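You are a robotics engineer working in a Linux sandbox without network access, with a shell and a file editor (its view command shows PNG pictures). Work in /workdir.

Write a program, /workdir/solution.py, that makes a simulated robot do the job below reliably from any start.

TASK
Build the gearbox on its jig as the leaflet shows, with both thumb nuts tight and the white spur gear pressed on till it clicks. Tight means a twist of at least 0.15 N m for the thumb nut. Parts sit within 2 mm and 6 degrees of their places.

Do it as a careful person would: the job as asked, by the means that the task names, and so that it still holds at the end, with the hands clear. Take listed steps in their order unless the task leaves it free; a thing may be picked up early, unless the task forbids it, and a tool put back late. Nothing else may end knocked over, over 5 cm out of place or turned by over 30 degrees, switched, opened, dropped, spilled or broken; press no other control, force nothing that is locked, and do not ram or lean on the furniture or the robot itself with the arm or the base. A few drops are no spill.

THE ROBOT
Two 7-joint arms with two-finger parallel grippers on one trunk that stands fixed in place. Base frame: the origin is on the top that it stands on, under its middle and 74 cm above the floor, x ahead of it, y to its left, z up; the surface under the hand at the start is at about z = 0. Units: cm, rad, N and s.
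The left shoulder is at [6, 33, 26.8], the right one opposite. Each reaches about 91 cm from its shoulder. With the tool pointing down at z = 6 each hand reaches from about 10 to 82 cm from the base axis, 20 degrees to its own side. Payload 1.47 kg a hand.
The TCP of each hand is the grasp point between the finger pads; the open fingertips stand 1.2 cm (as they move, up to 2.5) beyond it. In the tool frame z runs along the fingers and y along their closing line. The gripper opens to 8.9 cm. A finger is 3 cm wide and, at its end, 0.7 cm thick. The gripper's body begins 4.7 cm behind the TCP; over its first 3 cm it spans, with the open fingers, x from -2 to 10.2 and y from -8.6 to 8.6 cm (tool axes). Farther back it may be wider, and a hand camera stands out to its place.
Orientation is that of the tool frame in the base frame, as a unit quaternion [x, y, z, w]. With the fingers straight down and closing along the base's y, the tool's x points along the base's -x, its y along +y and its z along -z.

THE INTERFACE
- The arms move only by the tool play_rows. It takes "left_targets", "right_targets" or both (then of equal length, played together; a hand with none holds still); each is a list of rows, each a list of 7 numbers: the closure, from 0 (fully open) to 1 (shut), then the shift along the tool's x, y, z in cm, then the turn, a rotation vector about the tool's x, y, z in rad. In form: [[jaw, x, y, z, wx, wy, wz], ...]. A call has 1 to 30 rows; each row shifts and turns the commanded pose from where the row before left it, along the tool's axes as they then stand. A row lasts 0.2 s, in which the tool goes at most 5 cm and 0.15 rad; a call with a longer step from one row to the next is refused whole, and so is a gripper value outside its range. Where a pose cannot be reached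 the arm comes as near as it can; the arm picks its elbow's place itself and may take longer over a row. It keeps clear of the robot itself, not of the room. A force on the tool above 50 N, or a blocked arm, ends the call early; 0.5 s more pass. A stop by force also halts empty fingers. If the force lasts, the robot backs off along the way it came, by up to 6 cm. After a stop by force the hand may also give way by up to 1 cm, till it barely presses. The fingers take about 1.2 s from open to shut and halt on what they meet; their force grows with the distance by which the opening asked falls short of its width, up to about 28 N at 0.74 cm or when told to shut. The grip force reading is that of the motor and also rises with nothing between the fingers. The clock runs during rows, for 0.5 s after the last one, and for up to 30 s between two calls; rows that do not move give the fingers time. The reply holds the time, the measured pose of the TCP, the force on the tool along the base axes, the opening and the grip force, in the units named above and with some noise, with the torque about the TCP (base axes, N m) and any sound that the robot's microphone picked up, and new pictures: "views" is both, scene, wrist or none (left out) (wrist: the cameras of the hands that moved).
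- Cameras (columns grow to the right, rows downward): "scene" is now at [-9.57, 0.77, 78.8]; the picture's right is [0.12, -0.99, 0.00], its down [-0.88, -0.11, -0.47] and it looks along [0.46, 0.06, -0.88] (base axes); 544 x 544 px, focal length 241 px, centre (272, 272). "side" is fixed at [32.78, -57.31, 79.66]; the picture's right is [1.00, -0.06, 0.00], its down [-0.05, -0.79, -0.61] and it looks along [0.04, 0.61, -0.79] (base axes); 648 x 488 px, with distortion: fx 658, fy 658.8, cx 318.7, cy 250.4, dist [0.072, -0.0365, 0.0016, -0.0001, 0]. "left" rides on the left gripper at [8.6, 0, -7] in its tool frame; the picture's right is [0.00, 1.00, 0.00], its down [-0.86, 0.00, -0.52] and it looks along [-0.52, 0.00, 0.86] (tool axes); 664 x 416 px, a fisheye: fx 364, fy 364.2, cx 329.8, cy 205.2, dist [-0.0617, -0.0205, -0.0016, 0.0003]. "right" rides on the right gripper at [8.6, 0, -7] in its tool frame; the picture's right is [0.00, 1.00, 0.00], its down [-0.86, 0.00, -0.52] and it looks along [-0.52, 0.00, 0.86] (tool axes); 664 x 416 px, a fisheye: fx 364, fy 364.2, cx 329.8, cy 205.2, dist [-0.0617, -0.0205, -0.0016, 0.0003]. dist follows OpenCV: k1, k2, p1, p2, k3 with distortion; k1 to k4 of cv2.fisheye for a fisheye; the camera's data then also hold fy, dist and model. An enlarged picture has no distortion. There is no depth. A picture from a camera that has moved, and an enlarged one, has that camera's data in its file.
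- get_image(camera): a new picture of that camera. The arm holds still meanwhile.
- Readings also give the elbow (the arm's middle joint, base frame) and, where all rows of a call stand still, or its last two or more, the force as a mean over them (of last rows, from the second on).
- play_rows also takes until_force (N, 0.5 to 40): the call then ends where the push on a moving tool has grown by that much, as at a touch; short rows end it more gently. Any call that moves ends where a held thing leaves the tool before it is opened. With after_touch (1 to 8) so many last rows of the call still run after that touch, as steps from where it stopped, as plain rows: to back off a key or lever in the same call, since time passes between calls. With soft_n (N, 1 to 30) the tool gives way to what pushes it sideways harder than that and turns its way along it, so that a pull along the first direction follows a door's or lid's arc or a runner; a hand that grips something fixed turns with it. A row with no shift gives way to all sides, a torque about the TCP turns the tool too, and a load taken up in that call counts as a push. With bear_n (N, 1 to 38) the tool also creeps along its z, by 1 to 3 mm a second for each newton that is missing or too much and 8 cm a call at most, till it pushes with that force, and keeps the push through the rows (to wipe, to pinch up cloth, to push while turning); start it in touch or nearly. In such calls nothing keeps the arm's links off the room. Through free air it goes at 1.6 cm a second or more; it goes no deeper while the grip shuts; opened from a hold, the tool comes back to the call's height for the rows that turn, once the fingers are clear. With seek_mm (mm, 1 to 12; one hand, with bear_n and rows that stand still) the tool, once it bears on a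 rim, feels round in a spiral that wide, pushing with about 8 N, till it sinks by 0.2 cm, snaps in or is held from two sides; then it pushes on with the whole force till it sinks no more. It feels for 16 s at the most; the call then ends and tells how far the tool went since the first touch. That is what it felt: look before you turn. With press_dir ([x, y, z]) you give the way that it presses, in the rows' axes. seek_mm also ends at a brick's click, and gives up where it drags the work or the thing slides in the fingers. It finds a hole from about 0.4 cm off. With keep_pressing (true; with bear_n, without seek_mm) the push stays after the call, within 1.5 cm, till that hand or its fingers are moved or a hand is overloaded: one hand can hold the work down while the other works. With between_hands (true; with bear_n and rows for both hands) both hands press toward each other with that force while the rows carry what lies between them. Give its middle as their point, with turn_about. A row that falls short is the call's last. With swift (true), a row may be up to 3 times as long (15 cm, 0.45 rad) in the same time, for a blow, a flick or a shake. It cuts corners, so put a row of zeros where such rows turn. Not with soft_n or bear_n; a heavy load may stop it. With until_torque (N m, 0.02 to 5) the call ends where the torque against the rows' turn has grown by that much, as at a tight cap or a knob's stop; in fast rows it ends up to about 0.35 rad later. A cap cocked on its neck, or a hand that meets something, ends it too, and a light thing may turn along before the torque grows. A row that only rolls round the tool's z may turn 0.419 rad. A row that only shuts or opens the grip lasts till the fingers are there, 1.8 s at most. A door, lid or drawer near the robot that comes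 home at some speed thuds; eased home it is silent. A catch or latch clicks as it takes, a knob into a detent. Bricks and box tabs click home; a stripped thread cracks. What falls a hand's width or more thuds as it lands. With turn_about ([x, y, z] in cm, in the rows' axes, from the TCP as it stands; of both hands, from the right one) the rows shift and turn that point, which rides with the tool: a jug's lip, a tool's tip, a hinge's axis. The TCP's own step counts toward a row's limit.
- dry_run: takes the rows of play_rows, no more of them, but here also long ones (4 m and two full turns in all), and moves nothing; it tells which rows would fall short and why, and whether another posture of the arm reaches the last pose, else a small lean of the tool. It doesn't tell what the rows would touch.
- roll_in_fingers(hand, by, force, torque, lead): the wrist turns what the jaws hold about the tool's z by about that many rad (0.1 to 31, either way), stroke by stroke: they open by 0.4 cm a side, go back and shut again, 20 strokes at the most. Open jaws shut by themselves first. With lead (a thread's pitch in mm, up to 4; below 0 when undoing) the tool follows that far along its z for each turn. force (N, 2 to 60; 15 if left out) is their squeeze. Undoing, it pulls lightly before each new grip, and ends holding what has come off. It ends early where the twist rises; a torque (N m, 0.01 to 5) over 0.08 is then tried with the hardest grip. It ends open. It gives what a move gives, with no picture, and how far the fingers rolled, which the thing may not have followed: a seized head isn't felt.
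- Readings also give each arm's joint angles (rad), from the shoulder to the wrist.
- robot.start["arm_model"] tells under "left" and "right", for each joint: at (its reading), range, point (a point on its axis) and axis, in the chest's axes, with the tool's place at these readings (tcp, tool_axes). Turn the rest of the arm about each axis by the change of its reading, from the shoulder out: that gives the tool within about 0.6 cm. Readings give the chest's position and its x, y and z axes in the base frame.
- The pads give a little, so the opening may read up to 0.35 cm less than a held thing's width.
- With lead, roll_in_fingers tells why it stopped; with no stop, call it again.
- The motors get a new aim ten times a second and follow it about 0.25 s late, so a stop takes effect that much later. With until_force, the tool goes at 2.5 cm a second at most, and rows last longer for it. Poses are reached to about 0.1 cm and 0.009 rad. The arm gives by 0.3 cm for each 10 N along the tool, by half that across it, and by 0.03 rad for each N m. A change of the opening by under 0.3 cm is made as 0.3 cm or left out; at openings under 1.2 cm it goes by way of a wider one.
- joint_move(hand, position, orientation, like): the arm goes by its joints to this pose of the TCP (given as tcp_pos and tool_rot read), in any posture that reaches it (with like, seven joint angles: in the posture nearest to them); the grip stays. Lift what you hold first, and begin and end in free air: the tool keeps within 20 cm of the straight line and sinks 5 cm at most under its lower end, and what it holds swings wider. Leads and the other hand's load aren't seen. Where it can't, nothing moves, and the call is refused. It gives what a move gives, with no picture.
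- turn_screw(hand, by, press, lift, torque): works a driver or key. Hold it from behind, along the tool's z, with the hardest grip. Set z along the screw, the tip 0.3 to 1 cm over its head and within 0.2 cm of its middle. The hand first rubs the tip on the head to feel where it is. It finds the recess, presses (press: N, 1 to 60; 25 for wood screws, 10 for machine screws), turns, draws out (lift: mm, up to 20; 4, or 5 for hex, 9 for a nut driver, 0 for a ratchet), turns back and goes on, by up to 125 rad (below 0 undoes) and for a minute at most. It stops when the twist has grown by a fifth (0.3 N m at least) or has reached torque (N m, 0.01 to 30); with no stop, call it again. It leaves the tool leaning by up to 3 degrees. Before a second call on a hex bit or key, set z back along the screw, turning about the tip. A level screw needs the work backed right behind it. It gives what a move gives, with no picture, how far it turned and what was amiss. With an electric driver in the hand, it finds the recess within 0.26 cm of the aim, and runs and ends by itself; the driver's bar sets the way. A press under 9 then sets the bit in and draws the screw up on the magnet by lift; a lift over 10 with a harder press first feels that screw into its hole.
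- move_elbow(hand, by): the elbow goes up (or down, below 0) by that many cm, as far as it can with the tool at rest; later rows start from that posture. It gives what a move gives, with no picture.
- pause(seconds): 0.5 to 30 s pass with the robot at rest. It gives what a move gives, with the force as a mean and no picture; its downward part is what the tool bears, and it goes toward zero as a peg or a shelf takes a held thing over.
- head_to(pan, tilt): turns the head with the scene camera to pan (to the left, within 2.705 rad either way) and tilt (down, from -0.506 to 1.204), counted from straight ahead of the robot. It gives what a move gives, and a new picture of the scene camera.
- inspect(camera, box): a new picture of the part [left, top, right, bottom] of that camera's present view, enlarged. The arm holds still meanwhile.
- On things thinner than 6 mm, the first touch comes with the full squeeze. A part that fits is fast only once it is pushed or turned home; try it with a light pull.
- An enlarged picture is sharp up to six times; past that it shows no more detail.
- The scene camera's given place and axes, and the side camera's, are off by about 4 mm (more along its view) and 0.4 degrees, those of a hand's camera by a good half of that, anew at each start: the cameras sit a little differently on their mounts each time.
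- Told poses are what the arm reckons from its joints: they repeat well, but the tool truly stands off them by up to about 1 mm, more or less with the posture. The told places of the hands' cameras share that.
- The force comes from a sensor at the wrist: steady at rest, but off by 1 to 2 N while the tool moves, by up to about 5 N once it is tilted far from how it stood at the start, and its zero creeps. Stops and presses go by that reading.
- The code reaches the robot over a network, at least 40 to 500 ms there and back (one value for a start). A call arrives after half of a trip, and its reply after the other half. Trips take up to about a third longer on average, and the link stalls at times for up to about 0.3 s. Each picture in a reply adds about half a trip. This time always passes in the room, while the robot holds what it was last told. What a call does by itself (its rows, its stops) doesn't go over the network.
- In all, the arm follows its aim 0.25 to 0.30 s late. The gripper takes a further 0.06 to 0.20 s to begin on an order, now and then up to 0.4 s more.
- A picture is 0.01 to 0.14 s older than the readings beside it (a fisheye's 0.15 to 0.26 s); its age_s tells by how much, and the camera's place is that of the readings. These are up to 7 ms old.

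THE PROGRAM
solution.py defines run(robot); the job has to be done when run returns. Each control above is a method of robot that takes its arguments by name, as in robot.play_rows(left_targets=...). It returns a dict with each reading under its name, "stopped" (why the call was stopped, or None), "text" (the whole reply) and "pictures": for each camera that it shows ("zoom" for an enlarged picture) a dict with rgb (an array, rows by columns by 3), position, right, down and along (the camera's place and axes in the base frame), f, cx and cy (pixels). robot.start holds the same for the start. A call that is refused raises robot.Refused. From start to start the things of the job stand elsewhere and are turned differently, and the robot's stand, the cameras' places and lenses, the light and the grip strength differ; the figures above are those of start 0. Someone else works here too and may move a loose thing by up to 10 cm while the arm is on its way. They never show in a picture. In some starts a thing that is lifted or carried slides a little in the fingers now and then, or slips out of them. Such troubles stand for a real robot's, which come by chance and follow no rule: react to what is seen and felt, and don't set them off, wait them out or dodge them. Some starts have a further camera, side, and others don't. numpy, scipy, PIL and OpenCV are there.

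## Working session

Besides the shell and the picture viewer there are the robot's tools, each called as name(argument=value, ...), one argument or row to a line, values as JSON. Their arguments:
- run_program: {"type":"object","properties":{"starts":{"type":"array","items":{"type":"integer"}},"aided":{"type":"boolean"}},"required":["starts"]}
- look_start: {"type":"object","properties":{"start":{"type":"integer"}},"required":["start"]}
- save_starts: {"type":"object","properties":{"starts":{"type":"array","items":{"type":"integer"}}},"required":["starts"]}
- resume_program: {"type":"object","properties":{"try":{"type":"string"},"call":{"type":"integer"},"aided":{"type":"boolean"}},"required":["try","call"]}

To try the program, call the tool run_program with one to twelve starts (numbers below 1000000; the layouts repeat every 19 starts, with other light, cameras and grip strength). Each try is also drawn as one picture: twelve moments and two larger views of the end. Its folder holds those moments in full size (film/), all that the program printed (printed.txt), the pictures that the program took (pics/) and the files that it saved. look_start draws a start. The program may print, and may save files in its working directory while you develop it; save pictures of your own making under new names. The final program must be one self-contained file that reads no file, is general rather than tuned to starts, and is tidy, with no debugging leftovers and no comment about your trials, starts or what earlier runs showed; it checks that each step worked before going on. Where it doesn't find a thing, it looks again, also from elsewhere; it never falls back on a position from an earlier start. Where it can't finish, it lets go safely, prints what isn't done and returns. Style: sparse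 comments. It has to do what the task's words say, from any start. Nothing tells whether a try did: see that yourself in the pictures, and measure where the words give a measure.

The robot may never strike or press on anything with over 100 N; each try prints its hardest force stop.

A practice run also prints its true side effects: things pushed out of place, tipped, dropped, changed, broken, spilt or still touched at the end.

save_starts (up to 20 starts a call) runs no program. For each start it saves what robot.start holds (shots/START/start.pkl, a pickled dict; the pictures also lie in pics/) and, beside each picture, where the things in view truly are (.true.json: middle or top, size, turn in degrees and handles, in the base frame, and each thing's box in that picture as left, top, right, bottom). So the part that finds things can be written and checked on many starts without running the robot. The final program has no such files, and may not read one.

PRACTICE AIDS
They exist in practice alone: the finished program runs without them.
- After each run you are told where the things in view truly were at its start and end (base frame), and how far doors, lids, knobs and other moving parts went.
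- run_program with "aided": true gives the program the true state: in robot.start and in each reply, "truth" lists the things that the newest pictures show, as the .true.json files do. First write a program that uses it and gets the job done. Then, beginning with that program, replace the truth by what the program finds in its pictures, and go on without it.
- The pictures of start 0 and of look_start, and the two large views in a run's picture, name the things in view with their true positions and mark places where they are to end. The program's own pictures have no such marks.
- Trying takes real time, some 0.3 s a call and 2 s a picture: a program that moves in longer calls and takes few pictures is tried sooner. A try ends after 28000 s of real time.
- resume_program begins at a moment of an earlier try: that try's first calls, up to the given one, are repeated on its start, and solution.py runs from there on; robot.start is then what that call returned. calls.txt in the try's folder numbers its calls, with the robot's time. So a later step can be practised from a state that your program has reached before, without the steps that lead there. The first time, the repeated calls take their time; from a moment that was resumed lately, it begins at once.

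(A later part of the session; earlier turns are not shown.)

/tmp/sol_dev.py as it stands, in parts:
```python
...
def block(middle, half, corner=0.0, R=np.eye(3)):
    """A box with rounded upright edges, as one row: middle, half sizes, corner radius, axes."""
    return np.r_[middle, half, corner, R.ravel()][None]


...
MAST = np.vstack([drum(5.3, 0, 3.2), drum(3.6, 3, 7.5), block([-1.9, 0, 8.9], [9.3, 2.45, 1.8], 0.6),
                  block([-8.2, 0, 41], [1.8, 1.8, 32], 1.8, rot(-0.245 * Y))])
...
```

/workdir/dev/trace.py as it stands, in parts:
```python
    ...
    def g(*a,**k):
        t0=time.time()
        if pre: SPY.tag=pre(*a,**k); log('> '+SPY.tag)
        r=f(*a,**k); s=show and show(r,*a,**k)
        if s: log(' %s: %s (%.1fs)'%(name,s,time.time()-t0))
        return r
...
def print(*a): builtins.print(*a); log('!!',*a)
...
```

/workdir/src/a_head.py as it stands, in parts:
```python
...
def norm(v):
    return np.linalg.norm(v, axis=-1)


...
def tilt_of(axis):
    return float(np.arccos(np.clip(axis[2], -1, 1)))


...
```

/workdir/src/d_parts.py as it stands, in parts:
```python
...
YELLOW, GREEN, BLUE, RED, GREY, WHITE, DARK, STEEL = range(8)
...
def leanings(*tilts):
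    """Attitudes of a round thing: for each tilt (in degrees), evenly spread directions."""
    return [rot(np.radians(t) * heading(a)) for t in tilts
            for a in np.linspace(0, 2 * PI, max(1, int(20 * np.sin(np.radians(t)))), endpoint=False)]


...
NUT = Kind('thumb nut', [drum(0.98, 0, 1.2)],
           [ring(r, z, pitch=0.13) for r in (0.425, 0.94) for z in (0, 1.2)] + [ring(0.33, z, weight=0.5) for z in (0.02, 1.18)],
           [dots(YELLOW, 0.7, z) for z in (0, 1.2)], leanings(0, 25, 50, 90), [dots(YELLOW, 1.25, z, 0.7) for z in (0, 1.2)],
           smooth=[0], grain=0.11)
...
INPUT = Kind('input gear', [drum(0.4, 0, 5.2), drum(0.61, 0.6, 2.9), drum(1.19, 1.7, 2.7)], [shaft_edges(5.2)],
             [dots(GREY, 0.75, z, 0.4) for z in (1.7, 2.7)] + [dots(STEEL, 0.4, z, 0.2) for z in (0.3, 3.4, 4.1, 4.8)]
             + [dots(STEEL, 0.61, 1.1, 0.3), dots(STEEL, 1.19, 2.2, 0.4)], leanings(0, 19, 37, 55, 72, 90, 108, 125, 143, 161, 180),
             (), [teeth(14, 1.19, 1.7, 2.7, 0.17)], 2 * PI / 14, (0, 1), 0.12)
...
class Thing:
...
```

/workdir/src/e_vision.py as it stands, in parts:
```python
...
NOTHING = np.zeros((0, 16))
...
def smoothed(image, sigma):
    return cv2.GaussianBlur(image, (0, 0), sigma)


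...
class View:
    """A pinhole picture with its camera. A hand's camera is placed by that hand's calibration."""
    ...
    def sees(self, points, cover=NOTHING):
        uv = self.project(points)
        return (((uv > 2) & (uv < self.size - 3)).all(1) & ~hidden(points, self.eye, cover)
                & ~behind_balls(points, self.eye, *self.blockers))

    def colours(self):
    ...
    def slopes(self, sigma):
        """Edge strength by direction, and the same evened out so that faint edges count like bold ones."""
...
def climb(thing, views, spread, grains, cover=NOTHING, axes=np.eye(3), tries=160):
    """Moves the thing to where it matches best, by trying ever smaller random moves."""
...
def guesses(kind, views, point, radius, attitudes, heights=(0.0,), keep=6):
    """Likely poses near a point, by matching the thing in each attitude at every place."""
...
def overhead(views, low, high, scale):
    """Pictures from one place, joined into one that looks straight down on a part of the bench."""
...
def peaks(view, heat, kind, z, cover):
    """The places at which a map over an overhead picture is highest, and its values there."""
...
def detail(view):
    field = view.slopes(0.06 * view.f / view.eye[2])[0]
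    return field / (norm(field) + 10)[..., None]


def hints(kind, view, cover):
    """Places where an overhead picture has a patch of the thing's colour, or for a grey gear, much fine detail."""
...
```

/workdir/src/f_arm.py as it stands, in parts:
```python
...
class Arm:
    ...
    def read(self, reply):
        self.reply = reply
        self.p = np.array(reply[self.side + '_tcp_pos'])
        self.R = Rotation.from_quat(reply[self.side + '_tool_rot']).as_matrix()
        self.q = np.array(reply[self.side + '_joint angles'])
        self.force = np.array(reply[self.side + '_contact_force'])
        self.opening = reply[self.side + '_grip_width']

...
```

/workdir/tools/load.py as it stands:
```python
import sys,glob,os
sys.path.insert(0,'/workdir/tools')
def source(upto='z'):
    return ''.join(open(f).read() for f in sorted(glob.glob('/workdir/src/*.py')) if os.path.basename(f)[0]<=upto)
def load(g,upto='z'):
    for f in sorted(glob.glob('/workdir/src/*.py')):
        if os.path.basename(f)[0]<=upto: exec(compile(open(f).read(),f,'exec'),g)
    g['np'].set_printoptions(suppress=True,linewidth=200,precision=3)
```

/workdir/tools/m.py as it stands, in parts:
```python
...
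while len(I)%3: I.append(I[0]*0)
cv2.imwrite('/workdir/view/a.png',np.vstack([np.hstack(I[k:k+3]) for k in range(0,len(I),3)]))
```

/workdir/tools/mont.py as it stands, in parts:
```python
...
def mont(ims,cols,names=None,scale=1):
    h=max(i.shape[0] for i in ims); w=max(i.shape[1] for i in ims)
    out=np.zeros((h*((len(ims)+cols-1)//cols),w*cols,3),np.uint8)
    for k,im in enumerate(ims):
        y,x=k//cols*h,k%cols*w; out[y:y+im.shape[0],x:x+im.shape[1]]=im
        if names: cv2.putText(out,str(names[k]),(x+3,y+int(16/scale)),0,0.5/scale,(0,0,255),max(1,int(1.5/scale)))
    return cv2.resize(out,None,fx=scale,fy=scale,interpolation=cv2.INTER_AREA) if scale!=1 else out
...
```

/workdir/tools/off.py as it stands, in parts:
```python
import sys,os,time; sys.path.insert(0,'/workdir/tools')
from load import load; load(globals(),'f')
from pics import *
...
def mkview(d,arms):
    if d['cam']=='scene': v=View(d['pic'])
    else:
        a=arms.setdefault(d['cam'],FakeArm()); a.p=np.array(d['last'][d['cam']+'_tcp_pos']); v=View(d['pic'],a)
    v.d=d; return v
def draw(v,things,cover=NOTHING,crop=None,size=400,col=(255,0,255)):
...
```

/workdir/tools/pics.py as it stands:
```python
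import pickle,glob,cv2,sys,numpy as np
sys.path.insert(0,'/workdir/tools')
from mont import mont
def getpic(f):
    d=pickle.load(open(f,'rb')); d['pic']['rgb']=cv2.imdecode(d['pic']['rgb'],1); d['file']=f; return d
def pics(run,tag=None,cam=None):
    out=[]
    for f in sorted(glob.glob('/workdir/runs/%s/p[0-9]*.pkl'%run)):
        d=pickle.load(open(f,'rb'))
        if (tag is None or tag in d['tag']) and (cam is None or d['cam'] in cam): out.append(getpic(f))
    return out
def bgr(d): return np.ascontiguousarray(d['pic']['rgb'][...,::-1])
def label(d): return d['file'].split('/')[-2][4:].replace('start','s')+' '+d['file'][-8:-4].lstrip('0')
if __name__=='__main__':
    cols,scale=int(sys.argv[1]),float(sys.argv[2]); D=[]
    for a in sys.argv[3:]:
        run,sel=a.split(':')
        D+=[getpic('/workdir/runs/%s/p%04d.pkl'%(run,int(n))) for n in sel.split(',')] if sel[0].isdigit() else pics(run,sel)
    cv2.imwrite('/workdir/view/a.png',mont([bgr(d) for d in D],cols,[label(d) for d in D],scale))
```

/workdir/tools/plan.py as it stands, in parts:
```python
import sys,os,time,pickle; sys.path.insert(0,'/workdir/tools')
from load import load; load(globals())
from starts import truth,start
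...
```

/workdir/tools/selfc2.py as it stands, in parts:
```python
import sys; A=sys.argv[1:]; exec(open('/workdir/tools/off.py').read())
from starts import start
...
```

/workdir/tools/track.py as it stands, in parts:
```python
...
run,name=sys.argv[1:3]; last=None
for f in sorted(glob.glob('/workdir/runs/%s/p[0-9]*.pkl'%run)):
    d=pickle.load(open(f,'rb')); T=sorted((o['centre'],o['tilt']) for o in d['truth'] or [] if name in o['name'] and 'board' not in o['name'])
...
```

```bash
cd /workdir; for s in 0 14 3; do echo == $s; grep 'DROP\|locate: input\|sharpen: input\|!!\|search_near\|> survey\|> drag\|plan_grasp' runs/030_start$s/log.txt | sed -n '3,44p' | cut -c1-105; done
```

```text
== 0
 plan_grasp: left 1.85 hold 0 open 3.6 direct 1 pitch 0.00 tilt 0.00 (3.2s)
 plan_grasp: right 0.59 hold 0 open 3.6 direct 1 pitch 0.00 tilt 0.00 (0.2s)
 plan_grasp: left 1.20 hold 0 open 2.2 direct 1 pitch 0.00 tilt 0.00 (5.8s)
 plan_grasp: right 0.76 hold 0 open 2.2 direct 1 pitch 0.00 tilt 0.00 (1.1s)
 locate: input[37.44 17.81  2.54] t0 s0.69 TRUE d[ 0.04 -0.09 -0.06] t0 (3.0s)
 plan_grasp: left 1.20 hold 0 open 2.2 direct 1 pitch 0.00 tilt 0.00 (4.9s)
 plan_grasp: right 0.59 hold 0 open 2.2 direct 1 pitch 0.00 tilt 0.00 (0.4s)
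 sharpen: input[37.4  17.81  2.55] t0 s0.74 TRUE d[-0.   -0.09 -0.05] t0 (0.4s)
DROP block input[ 33.03 -15.44   9.58] t0 s0.00
!! input gear: the input gear slipped out
> search_near input[ 33.03 -15.44   9.58] t0 s0.00
 locate: input[27.76  9.82  1.39] t56 s0.30 TRUE d[-5.54 25.32 -2.41] t0 (1.7s)
 plan_grasp: right 0.84 hold 0 open 2.2 direct 1 pitch 0.00 tilt 0.00 (0.9s)
 locate: input[ 33.17 -15.42   3.68] t0 s0.73 TRUE d[-0.13  0.08 -0.12] t0 (2.3s)
 plan_grasp: right 0.58 hold 0 open 2.2 direct 1 pitch 0.00 tilt 0.00 (0.3s)
 sharpen: input[ 33.25 -15.47   3.81] t0 s0.70 TRUE d[-0.05  0.03  0.01] t0 (0.5s)
DROP wood input[17.12 -0.32  9.64] t0 s0.00
!! input gear: the input gear slipped out
> search_near input[17.12 -0.32  9.64] t0 s0.00
 locate: input[28.31  9.78  0.71] t84 s0.45 TRUE d[10.91  9.68 -1.89] t0 (2.5s)
 plan_grasp: right 0.80 hold 0 open 2.2 direct 1 pitch 0.00 tilt 0.00 (1.7s)
 locate: input[17.44  0.    2.48] t0 s0.71 TRUE d[ 0.04 -0.1  -0.12] t0 (4.1s)
 plan_grasp: right 0.61 hold 0 open 2.2 direct 1 pitch 0.00 tilt 0.00 (0.9s)
 sharpen: input[17.39  0.05  2.56] t0 s0.73 TRUE d[-0.01 -0.05 -0.04] t0 (0.8s)
DROP jig input[29.79  4.82  9.57] t0 s0.00
!! input gear: the input gear slipped out
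> search_near input[29.79  4.82  9.57] t0 s0.00
 locate: input[31.16  9.2   5.4 ] t45 s0.35 TRUE d[49.66 38.   78.2 ] t90 (3.6s)
 locate: input[33.18  7.14  5.18] t8 s0.31 TRUE d[51.68 35.94 77.98] t90 (2.7s)
 locate: input[32.97 -1.85  2.2 ] t15 s0.28 TRUE d[51.47 26.95 75.  ] t90 (3.0s)
> survey
 locate: input[29.46  9.49  1.56] t123 s0.31 TRUE d[47.96 38.29 74.36] t90 (2.0s)
 plan_grasp: right inf  (1.5s)
 plan_grasp: left inf  (2.1s)
 locate: input[29.16  9.64  2.74] t30 s0.36 TRUE d[47.66 38.44 75.54] t90 (3.3s)
 locate: input[26.49  7.88  0.54] t101 s0.35 TRUE d[44.99 36.68 73.34] t90 (2.7s)
!! input gear: the input gear is not where it was
 locate: input[28.32 10.84  0.14] t71 s0.41 TRUE d[46.82 39.64 72.94] t90 (3.6s)
> survey
 locate: input[  0.58 -32.08   2.45] t76 s0.37 TRUE d[19.08 -3.28 75.25] t90 (3.2s)
 locate: input[  2.62 -30.92   0.85] t49 s0.36 TRUE d[21.12 -2.12 73.65] t90 (3.4s)
 locate: input[  0.26 -32.99   2.8 ] t85 s0.34 TRUE d[18.76 -4.19 75.6 ] t90 (3.4s)
== 14
 plan_grasp: right 1.42 hold 0 open 3.6 direct 1 pitch 0.00 tilt 0.00 (1.4s)
 plan_grasp: left 1.04 hold 0 open 3.6 direct 1 pitch 0.00 tilt 0.00 (1.1s)
 plan_grasp: right 1.42 hold 0 open 3.6 direct 1 pitch 0.00 tilt 0.00 (1.6s)
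 plan_grasp: left 0.76 hold 0 open 2.2 direct 1 pitch 0.00 tilt 0.00 (1.3s)
 locate: input[  9.26 -10.76   2.53] t0 s0.71 TRUE d[ 0.06  0.04 -0.07] t0 (2.6s)
 plan_grasp: left 0.65 hold 0 open 2.2 direct 1 pitch 0.00 tilt 0.00 (0.5s)
 sharpen: input[  9.21 -10.79   2.53] t0 s0.71 TRUE d[ 0.01  0.01 -0.07] t0 (0.5s)
DROP block input[ 31.83 -20.49   9.6 ] t0 s0.00
!! input gear: the input gear slipped out
> search_near input[ 31.83 -20.49   9.6 ] t0 s0.00
 locate: input[28.32  0.77  0.68] t87 s0.57 TRUE d[-3.28 21.37 -3.12] t0 (1.7s)
 plan_grasp: left 0.92 hold 0 open 2.2 direct 1 pitch 0.00 tilt 0.10 (1.7s)
 locate: input[ 31.69 -20.59   3.72] t0 s0.68 TRUE d[ 0.09  0.01 -0.08] t0 (3.2s)
 plan_grasp: left 0.58 hold 0 open 2.2 direct 1 pitch 0.00 tilt 0.00 (0.5s)
 sharpen: input[ 31.59 -20.66   3.86] t0 s0.64 TRUE d[-0.01 -0.06  0.06] t0 (0.4s)
DROP wood input[15.14  1.24  9.62] t0 s0.00
!! input gear: the input gear slipped out
> search_near input[15.14  1.24  9.62] t0 s0.00
 locate: input[28.34 -0.41  0.79] t93 s0.51 TRUE d[13.24 -1.61 -1.81] t0 (3.7s)
 plan_grasp: left 0.65 hold 0 open 2.2 direct 1 pitch 0.00 tilt 0.00 (0.9s)
 locate: input[15.17  1.37  2.38] t0 s0.69 TRUE d[ 0.07  0.17 -0.22] t0 (3.5s)
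 plan_grasp: left 0.58 hold 0 open 2.2 direct 1 pitch 0.00 tilt 0.00 (0.7s)
 sharpen: input[15.08  1.25  2.56] t0 s0.68 TRUE d[-0.02  0.05 -0.04] t0 (0.6s)
DROP jig input[30.69 -2.41  9.59] t0 s0.00
!! input gear: the input gear slipped out
> search_near input[30.69 -2.41  9.59] t0 s0.00
 locate: input[28.41 -0.75  2.81] t87 s0.32 TRUE d[-2.39  1.95 -2.69] t0 (2.9s)
 locate: input[30.75 -2.68  5.38] t0 s0.74 TRUE d[-0.05  0.02 -0.12] t0 (2.2s)
 locate: input[30.71 -2.72  5.29] t0 s0.75 TRUE d[-0.09 -0.02 -0.21] t0 (3.7s)
 plan_grasp: left 0.16 hold 0 open 2.2 direct 1 pitch 0.00 tilt 0.00 (0.2s)
 locate: input[30.77 -2.74  5.44] t0 s0.75 TRUE d[-0.03 -0.04 -0.06] t0 (3.4s)
 plan_grasp: left 0.18 hold 0 open 2.2 direct 1 pitch 0.00 tilt 0.00 (0.3s)
 sharpen: input[30.79 -2.72  5.53] t0 s0.69 TRUE d[-0.01 -0.02  0.03] t0 (0.5s)
DROP board input[18.3  14.41  9.63] t0 s0.00
!! input gear: the input gear slipped out
> search_near input[18.3  14.41  9.63] t0 s0.00
 locate: input[28.13  0.59  1.4 ] t100 s0.50 TRUE d[ 11.93 -11.51   0.  ] t65 (5.0s)
 plan_grasp: left 14.12 hold 1 open 3.8 direct 0 pitch 1.60 tilt 0.79 (3.5s)
 plan_grasp: right inf  (3.4s)
 locate: input[25.41 -1.26  2.97] t24 s0.31 TRUE d[  9.21 -13.36   1.57] t65 (3.3s)
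!! input gear: the input gear is not where it was
 locate: input[28.1   0.53  1.5 ] t99 s0.51 TRUE d[ 11.9  -11.57   0.1 ] t65 (4.9s)
== 3
 plan_grasp: right 1.83 hold 0 open 3.6 direct 1 pitch 0.00 tilt 0.00 (2.5s)
 plan_grasp: right 0.97 hold 0 open 3.6 direct 1 pitch 0.00 tilt 0.00 (0.8s)
 plan_grasp: right 0.52 hold 0 open 2.2 direct 1 pitch 0.00 tilt 0.00 (0.2s)
 locate: input[15.95  4.63  3.3 ] t0 s0.72 TRUE d[-0.15  0.13 -0.1 ] t0 (2.8s)
 plan_grasp: right 0.59 hold 0 open 2.2 direct 1 pitch 0.00 tilt 0.00 (0.4s)
 sharpen: input[15.98  4.57  3.36] t0 s0.72 TRUE d[-0.12  0.07 -0.04] t0 (0.5s)
DROP block input[ 13.31 -21.11   9.57] t0 s0.00
!! input gear: the input gear slipped out
> search_near input[ 13.31 -21.11   9.57] t0 s0.00
 locate: input[ 13.18 -21.07   3.59] t0 s0.73 TRUE d[-0.12 -0.07 -0.21] t0 (1.9s)
 locate: input[17.54  4.64  0.92] t54 s0.38 TRUE d[ 4.24 25.64 -2.88] t0 (1.7s)
 plan_grasp: right 1.91 hold 0 open 2.2 direct 1 pitch 0.40 tilt 0.40 (7.4s)
 plan_grasp: left 2.11 hold 0 open 2.2 direct 1 pitch 0.40 tilt 0.40 (17.8s)
 locate: input[ 13.25 -21.03   3.72] t0 s0.72 TRUE d[-0.05 -0.03 -0.08] t0 (2.8s)
 plan_grasp: right 1.86 hold 0 open 2.2 direct 1 pitch 0.40 tilt 0.40 (9.2s)
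 plan_grasp: left 2.12 hold 0 open 2.2 direct 1 pitch 0.40 tilt 0.40 (25.5s)
 sharpen: input[ 13.31 -21.05   3.8 ] t0 s0.57 TRUE d[ 0.01 -0.05 -0.  ] t0 (0.4s)
DROP wood input[ 5.43 -1.81 14.63] t0 s0.00
!! input gear: the input gear slipped out
> search_near input[ 5.43 -1.81 14.63] t0 s0.00
 locate: input[-1.22 -5.35  2.7 ] t137 s0.28 TRUE d[-8.92 -2.95  1.3 ] t65 (1.9s)
> survey
 locate: input[19.16  4.51  1.13] t122 s0.49 TRUE d[11.46  6.91 -0.27] t65 (2.1s)
 plan_grasp: right inf  (1.5s)
 plan_grasp: left inf  (2.5s)
 locate: input[16.91  4.59  2.02] t60 s0.38 TRUE d[9.21 6.99 0.62] t65 (3.0s)
 locate: input[18.3   5.09  0.59] t100 s0.36 TRUE d[10.6   7.49 -0.81] t65 (2.9s)
!! input gear: the input gear is not where it was
 locate: input[18.9   2.95  1.54] t112 s0.46 TRUE d[11.2   5.35  0.14] t65 (3.2s)
> survey
 locate: input[ 12.1  -15.01   2.46] t25 s0.27 TRUE d[  4.4  -12.61   1.06] t65 (4.0s)
 locate: input[ 13.25 -16.19   1.96] t31 s0.34 TRUE d[  5.55 -13.79   0.56] t65 (3.1s)
 locate: input[ 13.25 -16.14   1.43] t6 s0.32 TRUE d[  5.55 -13.74   0.03] t65 (4.2s)
 plan_grasp: left 0.92 hold 0 open 3.1 direct 0 pitch 0.00 tilt 0.08 (0.9s)
 plan_grasp: left 1.26 hold 0 open 3.1 direct 0 pitch 0.20 tilt 0.20 (8.8s)
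 plan_grasp: right 2.51 hold 0 open 3.1 direct 0 pitch 0.20 tilt 0.20 (12.7s)
> survey
 locate: input[17.75 10.87  2.02] t72 s0.27 TRUE d[10.05 13.27  0.62] t65 (3.7s)
 locate: input[14.38 21.35  1.62] t67 s0.21 TRUE d[ 6.68 23.75  0.22] t65 (3.9s)
 locate: input[16.84 18.26  3.29] t116 s0.32 TRUE d[ 9.14 20.66  1.89] t65 (3.8s)
 locate: input[17.58 15.83  2.83] t89 s0.34 TRUE d[ 9.88 18.23  1.43] t65 (3.6s)
 locate: input[ 14.44 -12.43   1.78] t56 s0.27 TRUE d[  6.74 -10.03   0.38] t65 (4.1s)
```

```bash
cd /workdir; grep 'DROP\|locate: input\|sharpen: input\|!!\|search_near\|> survey\|> drag\|plan_grasp\|check_hold\|absorb' runs/030_start14/log.txt | sed -n '50,110p' | sed 's/absorb:.*input/absorb: input/' | cut -c1-125; grep -A12 'DROP wood' runs/030_start3/log.txt | sed 's/absorb:.*input/absorb: input/' | cut -c1-150
```

```text
 absorb: input[16,12,1.2:0.60 27,-28,3.7:0.59] unseen 180 (19.1s)
!! input gear: the input gear is not where it was
 locate: input[28.1   0.53  1.5 ] t99 s0.51 TRUE d[ 11.9  -11.57   0.1 ] t65 (4.9s)
> survey
 absorb: input[16,12,1.2:0.69 22,13,3.6:0.61] unseen 187 (27.6s)
 plan_grasp: left 8.79 hold 1 open 3.8 direct 0 pitch 1.05 tilt 0.60 (3.1s)
 plan_grasp: right 8.10 hold 1 open 3.8 direct 0 pitch 1.05 tilt 0.52 (4.0s)
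 locate: input[16.05 12.05  1.06] t65 s0.62 TRUE d[-0.15 -0.05 -0.34] t65 (3.0s)
 plan_grasp: right 7.04 hold 1 open 3.8 direct 0 pitch 1.05 tilt 0.09 (2.8s)
 plan_grasp: left 8.46 hold 1 open 3.8 direct 0 pitch 1.05 tilt 0.29 (3.1s)
 sharpen: input[16.21 12.04  1.31] t65 s0.60 TRUE d[ 0.01 -0.06 -0.09] t65 (1.1s)
 check_hold: in tool [-1.12 -0.02  3.14] axis [ 0.86  0.   -0.5 ] s0.69 TRUE d[0.08 0.06 0.03] t65 (2.4s)
 check_hold: in tool [-1.12 -0.02  3.14] axis [ 0.86  0.   -0.5 ] s0.69 TRUE d[0.09 0.06 0.03] t65 (2.7s)
!! input gear: the input gear had to be set down
 locate: input[28.31 -0.07  1.42] t99 s0.47 TRUE d[ -2.99 -16.27   0.22] t90 (2.6s)
 plan_grasp: right 0.92 hold 0 open 2.2 direct 1 pitch 0.00 tilt 0.13 (3.2s)
 locate: input[31.65 16.02  0.29] t98 s0.47 TRUE d[ 0.35 -0.18 -0.91] t90 (3.8s)
 plan_grasp: right 7.61 hold 1 open 3.8 direct 0 pitch 1.30 tilt 0.43 (4.1s)
 plan_grasp: left 9.08 hold 1 open 3.8 direct 0 pitch 1.60 tilt 0.16 (7.2s)
 sharpen: input[31.37 16.08  0.97] t89 s0.60 TRUE d[ 0.07 -0.12 -0.23] t90 (0.6s)
 check_hold: in tool [-2.2  -0.01  2.84] axis [ 0.96 -0.   -0.26] s0.67 TRUE d[ 0.04  0.01 -0.07] t90 (2.2s)
 check_hold: in tool [-2.2  -0.    2.85] axis [ 0.96 -0.01 -0.26] s0.64 TRUE d[0.04 0.01 0.02] t90 (2.7s)
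!! input gear: the input gear had to be set down
 locate: input[28.29 -0.2   1.57] t102 s0.47 TRUE d[ -3.41 -21.4    0.37] t90 (3.9s)
 plan_grasp: right 1.05 hold 0 open 2.2 direct 1 pitch 0.00 tilt 0.13 (7.1s)
 plan_grasp: left 1.43 hold 0 open 2.2 direct 1 pitch 0.20 tilt 0.08 (13.3s)
 locate: input[32.44 20.95  0.78] t27 s0.34 TRUE d[ 0.74 -0.25 -0.42] t90 (3.7s)
 locate: input[31.79 20.74  0.17] t99 s0.44 TRUE d[ 0.09 -0.46 -1.03] t90 (4.0s)
 absorb: input[32,21,1.2:0.72 23,16,3.5:0.59] unseen 187 (25.0s)
!! input gear: the input gear is not where it was
 locate: input[29.05 -1.49  0.95] t121 s0.55 TRUE d[ -2.65 -22.69  -0.25] t90 (2.8s)
 plan_grasp: left 6.50 hold 0 open 2.2 direct 0 pitch 1.60 tilt 0.16 (2.7s)
 plan_grasp: right 7.11 hold 0 open 2.2 direct 0 pitch 1.60 tilt 0.11 (3.4s)
 locate: input[31.61 21.22  1.05] t89 s0.56 TRUE d[-0.09  0.02 -0.15] t90 (4.8s)
 plan_grasp: left 6.52 hold 0 open 2.2 direct 0 pitch 1.60 tilt 0.06 (4.2s)
 plan_grasp: right 7.11 hold 0 open 2.2 direct 0 pitch 1.60 tilt 0.06 (4.4s)
 sharpen: input[31.67 21.22  1.08] t90 s0.57 TRUE d[-0.03  0.02 -0.12] t90 (0.6s)
 check_hold: in tool [-4.9   0.03  1.52] axis [ 1.   -0.01  0.06] s0.46 TRUE d[-0.04  0.09 -0.07] t90 (2.3s)
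 check_hold: in tool [-4.9   0.02  1.52] axis [ 1.   -0.01  0.06] s0.46 TRUE d[-0.04  0.09  0.03] t90 (2.5s)
!! input gear: the input gear had to be set down
 locate: input[29.3  -1.45  0.27] t105 s0.43 TRUE d[ -2.4  -21.15  -0.93] t90 (3.2s)
 plan_grasp: left 1.30 hold 0 open 2.2 direct 1 pitch 0.40 tilt 0.16 (8.0s)
 plan_grasp: right 1.94 hold 0 open 2.2 direct 1 pitch 0.20 tilt 0.32 (17.2s)
 locate: input[31.74 19.77  1.22] t91 s0.55 TRUE d[0.04 0.07 0.02] t90 (5.0s)
 plan_grasp: left 4.17 hold 0 open 2.2 direct 1 pitch 0.60 tilt 0.99 (3.1s)
 plan_grasp: right 7.08 hold 0 open 2.2 direct 0 pitch 1.60 tilt 0.02 (5.6s)
 sharpen: input[31.73 19.66  1.13] t92 s0.57 TRUE d[ 0.03 -0.04 -0.07] t90 (0.7s)
 check_hold: in tool [1.46 0.02 5.49] axis [-0.55  0.01 -0.83] s0.60 TRUE d[-0.02 -0.12 -0.08] t90 (2.0s)
 check_hold: in tool [1.61 0.01 5.34] axis [-0.59  0.   -0.81] s0.43 TRUE d[ 0.02 -0.01 -0.04] t1 (3.2s)
DROP wood input[ 5.43 -1.81 14.63] t0 s0.00
   [108] t267 play_ r [ 6.06 -2.12 17.67] f [-0.8 -0.5 -0.7] w 1.96 
   [109] t268 play_ r [ 5.99 -2.13 17.66] f [-1.2 -0.3 -0.7] w 0.0 
!! input gear: the input gear slipped out
> recover
   [110] t269 play_ r [ 5.99 -2.12 17.67] f [-1.2 -0.4 -0.5] w 0.0 
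> search_near input[ 5.43 -1.81 14.63] t0 s0.00
> glance [ 5.43 -1.81  0.  ]
   [111] t270 jm r [10.08 -6.45 17.72] [ 2.09 -0.82 -0.62  2.75 -0.48  1.16  2.63] OFF [ 2.19 -0.88 -0.7   2.74 -0.56  1.2   2.7 ]
   [112] pic right glance [ 5.43 -1.81  0.  ]
 absorb: input[16,3,3.6:0.64 21,-16,3.7:0.61] unseen 148 (8.2s)
   [113] t280 jm r [ 3.94 -6.97 10.03] [ 2.16 -0.6  -0.59  2.91 -0.46  0.81  2.51]
   [114] pic right glance [ 5.43 -1.81  0.  ]
```

```bash
cd /workdir; cat > /tmp/l.py <<'E'
exec(open('/workdir/tools/off.py').read().replace("load(globals(),'f')","load(globals())"))
np.set_printoptions(suppress=True,precision=2,linewidth=200)
# collect overhead views in which the input gear lies
O=[]
for run in ('030_start3','030_start14','029_start14','017_start3'):
    F=sorted(glob.glob('/workdir/runs/%s/p[0-9]*.pkl'%run)); arms={}; S=[]; seen=set(); true=None
    for f in F:
        d=pickle.load(open(f,'rb'))
        T=[o for o in d.get('truth') or [] if o['name']=='input gear']
        if T: true=np.array(T[0]['centre']) if (T[0].get('tilt') or 0)>45 else None
        if true is None: S=[]; continue
        key=tuple(np.round(true))
        if d['cam']=='scene':
            S.append(f)
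            if len(S)==10 and (key,'s') not in seen:
                seen.add((key,'s')); O.append((f,true,overhead([mkview(getpic(g),arms) for g in S],true-17,true+17,16)))
        else:
            S=[]
            if d['tag'].startswith('glance') and T:
                v=mkview(getpic(f),arms); k=(key,tuple(np.round(v.eye/4)))
                if v.sees(true[None],MAST)[0] and norm(v.eye-true)>24 and k not in seen and sum(s[0]==key for s in seen)<4:
                    seen.add(k); O.append((f,true,overhead([v],true-17,true+17,16)))
for o in O: o[2].blockers=(np.zeros((0,3)),np.zeros(0))
pickle.dump([(f,t,dict(rgb=o.rgb,f=o.f,position=o.eye,right=-Y,down=-X,along=-Z,cx=o.centre[0]+.5,cy=o.centre[1]+.5)) for f,t,o in O],open('/workdir/dev/lying.pkl','wb'))
ims=[draw(o,[Thing(NUT,t-0.6*Z)],cover=block([0,0,50],[300,300,1]) if 0 else NOTHING,crop=7,size=240) for f,t,o in O]
cv2.imwrite('/workdir/view/a.png',mont(ims,5,[f.split('/')[-2][:3]+f.split('start')[1][:-4] for f,t,o in O],1))
print(len(O))
E
python3 /tmp/l.py
```

```text
14
```

View /workdir/view/a.png

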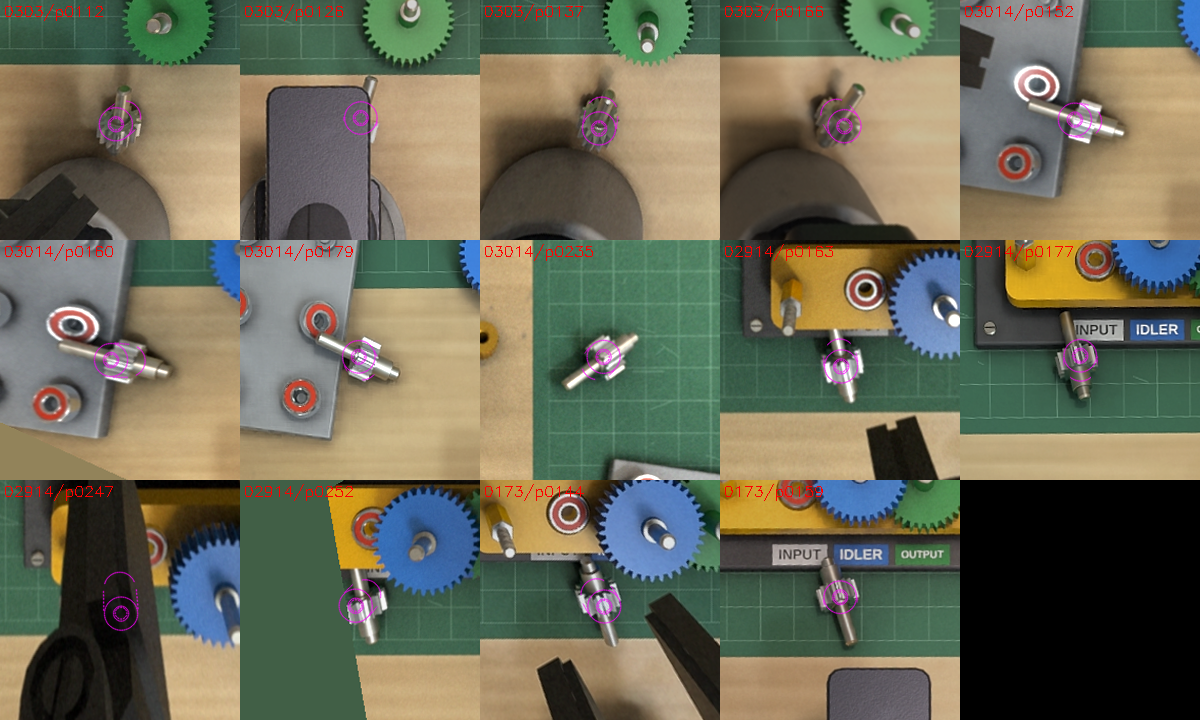

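```bash
cd /workdir; cat > /tmp/l.py <<'E'
exec(open('/workdir/tools/off.py').read().replace("load(globals(),'f')","load(globals())"))
np.set_printoptions(suppress=True,precision=2,linewidth=200)
O=[(f,t,View(p)) for f,t,p in pickle.load(open('/workdir/dev/lying.pkl','rb'))]
O=[o for i,o in enumerate(O) if i not in (1,10)]
def variants(v):
    s=0.65*v.f/v.eye[2]; C=v.colours(); d=norm(detail(v)); st=C[STEEL]
    plain=1-np.maximum.reduce([smoothed(C[k],0.1*s) for k in (GREEN,BLUE,RED)])
    raw=norm(v.slopes(0.06*v.f/v.eye[2])[0]); d2=raw/(raw+40)
    yield 'now',smoothed(d*st,s)-0.7*smoothed(st,3*s)
    yield 'st2',smoothed(d*st,s)-0.7*smoothed(d*st,3*s)
    yield 'plain',smoothed(d*plain,s)-0.7*smoothed(d,3*s)
    yield 'plain40',smoothed(d2*plain,s)-0.7*smoothed(d2,3*s)
    pl=plain*(1-C[YELLOW])
    yield 'noyel',smoothed(d2*pl,s)-0.7*smoothed(d2,3*s)
    yield 'd1',smoothed(d*pl,s)-0.5*smoothed(d,3*s)
R={}
for f,t,v in O:
    v.tint=0.8
    for name,h in variants(v):
        P,H=peaks(v,h,INPUT,1.2,NOTHING); k=np.nonzero(norm((P-t)[:,:2])<2)[0]
        R.setdefault(name,[]).append('%d:%.2f/%.2f'%(k[0],H[k[0]],np.delete(H,k).max(initial=0)) if len(k) else '-')
    P=hints(INPUT,v,NOTHING); k=np.nonzero(norm((P-t)[:,:2])<2.5)[0]
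    G=guesses(INPUT,[v],t,1.8,leanings(65,90,107),keep=3)
    G=[climb(g,[v],[.2,.2,.1,.05,.05,.15],INPUT.grain*np.array([1,1,.8,.6,.5,.5]),tries=100) for g in G]; g=max(G,key=lambda t:t.score)
    R.setdefault('tmpl',[]).append('%s:%.2f t%.0f'%(k[:1],g.score,np.degrees(tilt_of(g.axis))))
for k,v in R.items(): print(k,' '.join(v))
E
python3 /tmp/l.py
```

```text
now 1:0.28/0.45 0:0.35/0.30 4:0.27/0.36 1:0.46/0.49 1:0.46/0.50 1:0.48/0.48 0:0.53/0.24 0:0.49/0.33 0:0.50/0.29 0:0.60/0.39 0:0.47/0.27 0:0.45/0.41
st2 2:0.31/0.47 0:0.40/0.34 9:0.30/0.38 0:0.53/0.51 0:0.52/0.52 0:0.54/0.50 0:0.55/0.38 0:0.51/0.36 0:0.52/0.49 0:0.60/0.41 0:0.50/0.31 0:0.48/0.44
plain 0:0.46/0.43 1:0.46/0.50 1:0.44/0.53 1:0.49/0.50 0:0.50/0.47 0:0.52/0.43 2:0.44/0.44 0:0.44/0.41 2:0.41/0.45 0:0.45/0.43 0:0.46/0.37 5:0.37/0.43
plain40 1:0.40/0.41 1:0.39/0.46 2:0.40/0.48 1:0.45/0.48 0:0.50/0.41 0:0.49/0.41 0:0.42/0.40 0:0.40/0.39 2:0.41/0.43 0:0.47/0.42 0:0.42/0.31 4:0.33/0.38
noyel 0:0.39/0.36 1:0.38/0.46 1:0.40/0.42 1:0.45/0.48 0:0.49/0.41 0:0.49/0.40 0:0.42/0.40 0:0.40/0.30 0:0.41/0.29 0:0.47/0.42 0:0.42/0.24 2:0.33/0.35
d1 0:0.55/0.48 1:0.53/0.56 0:0.56/0.54 1:0.60/0.61 0:0.61/0.55 0:0.62/0.53 1:0.53/0.55 0:0.54/0.46 0:0.55/0.47 0:0.57/0.54 0:0.57/0.41 0:0.49/0.49
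tmpl [5]:0.35 t65 [2]:0.46 t64 [3]:0.23 t63 [0]:0.73 t66 [4]:0.68 t58 [7]:0.66 t107 [8]:0.60 t91 [2]:0.47 t104 [2]:0.55 t111 [1]:0.52 t110 [20]:0.72 t89 [0]:0.64 t100
```

```bash
cd /workdir; cat > /tmp/l.py <<'E'
exec(open('/workdir/tools/off.py').read().replace("load(globals(),'f')","load(globals())"))
np.set_printoptions(suppress=True,precision=2,linewidth=200)
O=[(f,t,View(p)) for f,t,p in pickle.load(open('/workdir/dev/lying.pkl','rb'))]
O=[o for i,o in enumerate(O) if i not in (1,10)]
ims=[]
for f,t,v in O:
    s=0.65*v.f/v.eye[2]; C=v.colours(); d=norm(detail(v)); st=C[STEEL]
    paint=np.maximum.reduce([C[k] for k in (GREEN,BLUE,RED,YELLOW)])
    h=smoothed(d*(1-paint),s)-0.5*smoothed(d,3*s)-1.0*smoothed(C[RED],s)
    P,H=peaks(v,h,INPUT,1.2,NOTHING); k=np.nonzero(norm((P-t)[:,:2])<2)[0]
    print('%d:%.2f'%(k[0],H[k[0]]),np.delete(H,k)[:3],end=' | ')
    for p,hh in list(zip(np.delete(P,k,0),np.delete(H,k)))[:2]:
        im=draw(v,[Thing(NUT,p-0.6*Z)],crop=4,size=150); cv2.putText(im,'%.2f'%hh,(2,145),0,0.5,(0,0,255),2); ims.append(im)
cv2.imwrite('/workdir/view/a.png',mont(ims,8,['']*len(ims),1))
E
python3 /tmp/l.py
```

```text
0:0.55 [0.48 0.45 0.39] | 1:0.53 [0.56 0.51 0.45] | 0:0.56 [0.54 0.5  0.49] | 1:0.60 [0.6  0.54 0.45] | 0:0.61 [0.55 0.52 0.49] | 0:0.62 [0.53 0.48 0.48] | 0:0.53 [0.53 0.51 0.46] | 0:0.54 [0.46 0.42 0.41] | 0:0.55 [0.47 0.47 0.46] | 0:0.58 [0.54 0.44 0.41] | 0:0.57 [0.41 0.4  0.38] | 0:0.49 [0.49 0.48 0.46] | 
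```

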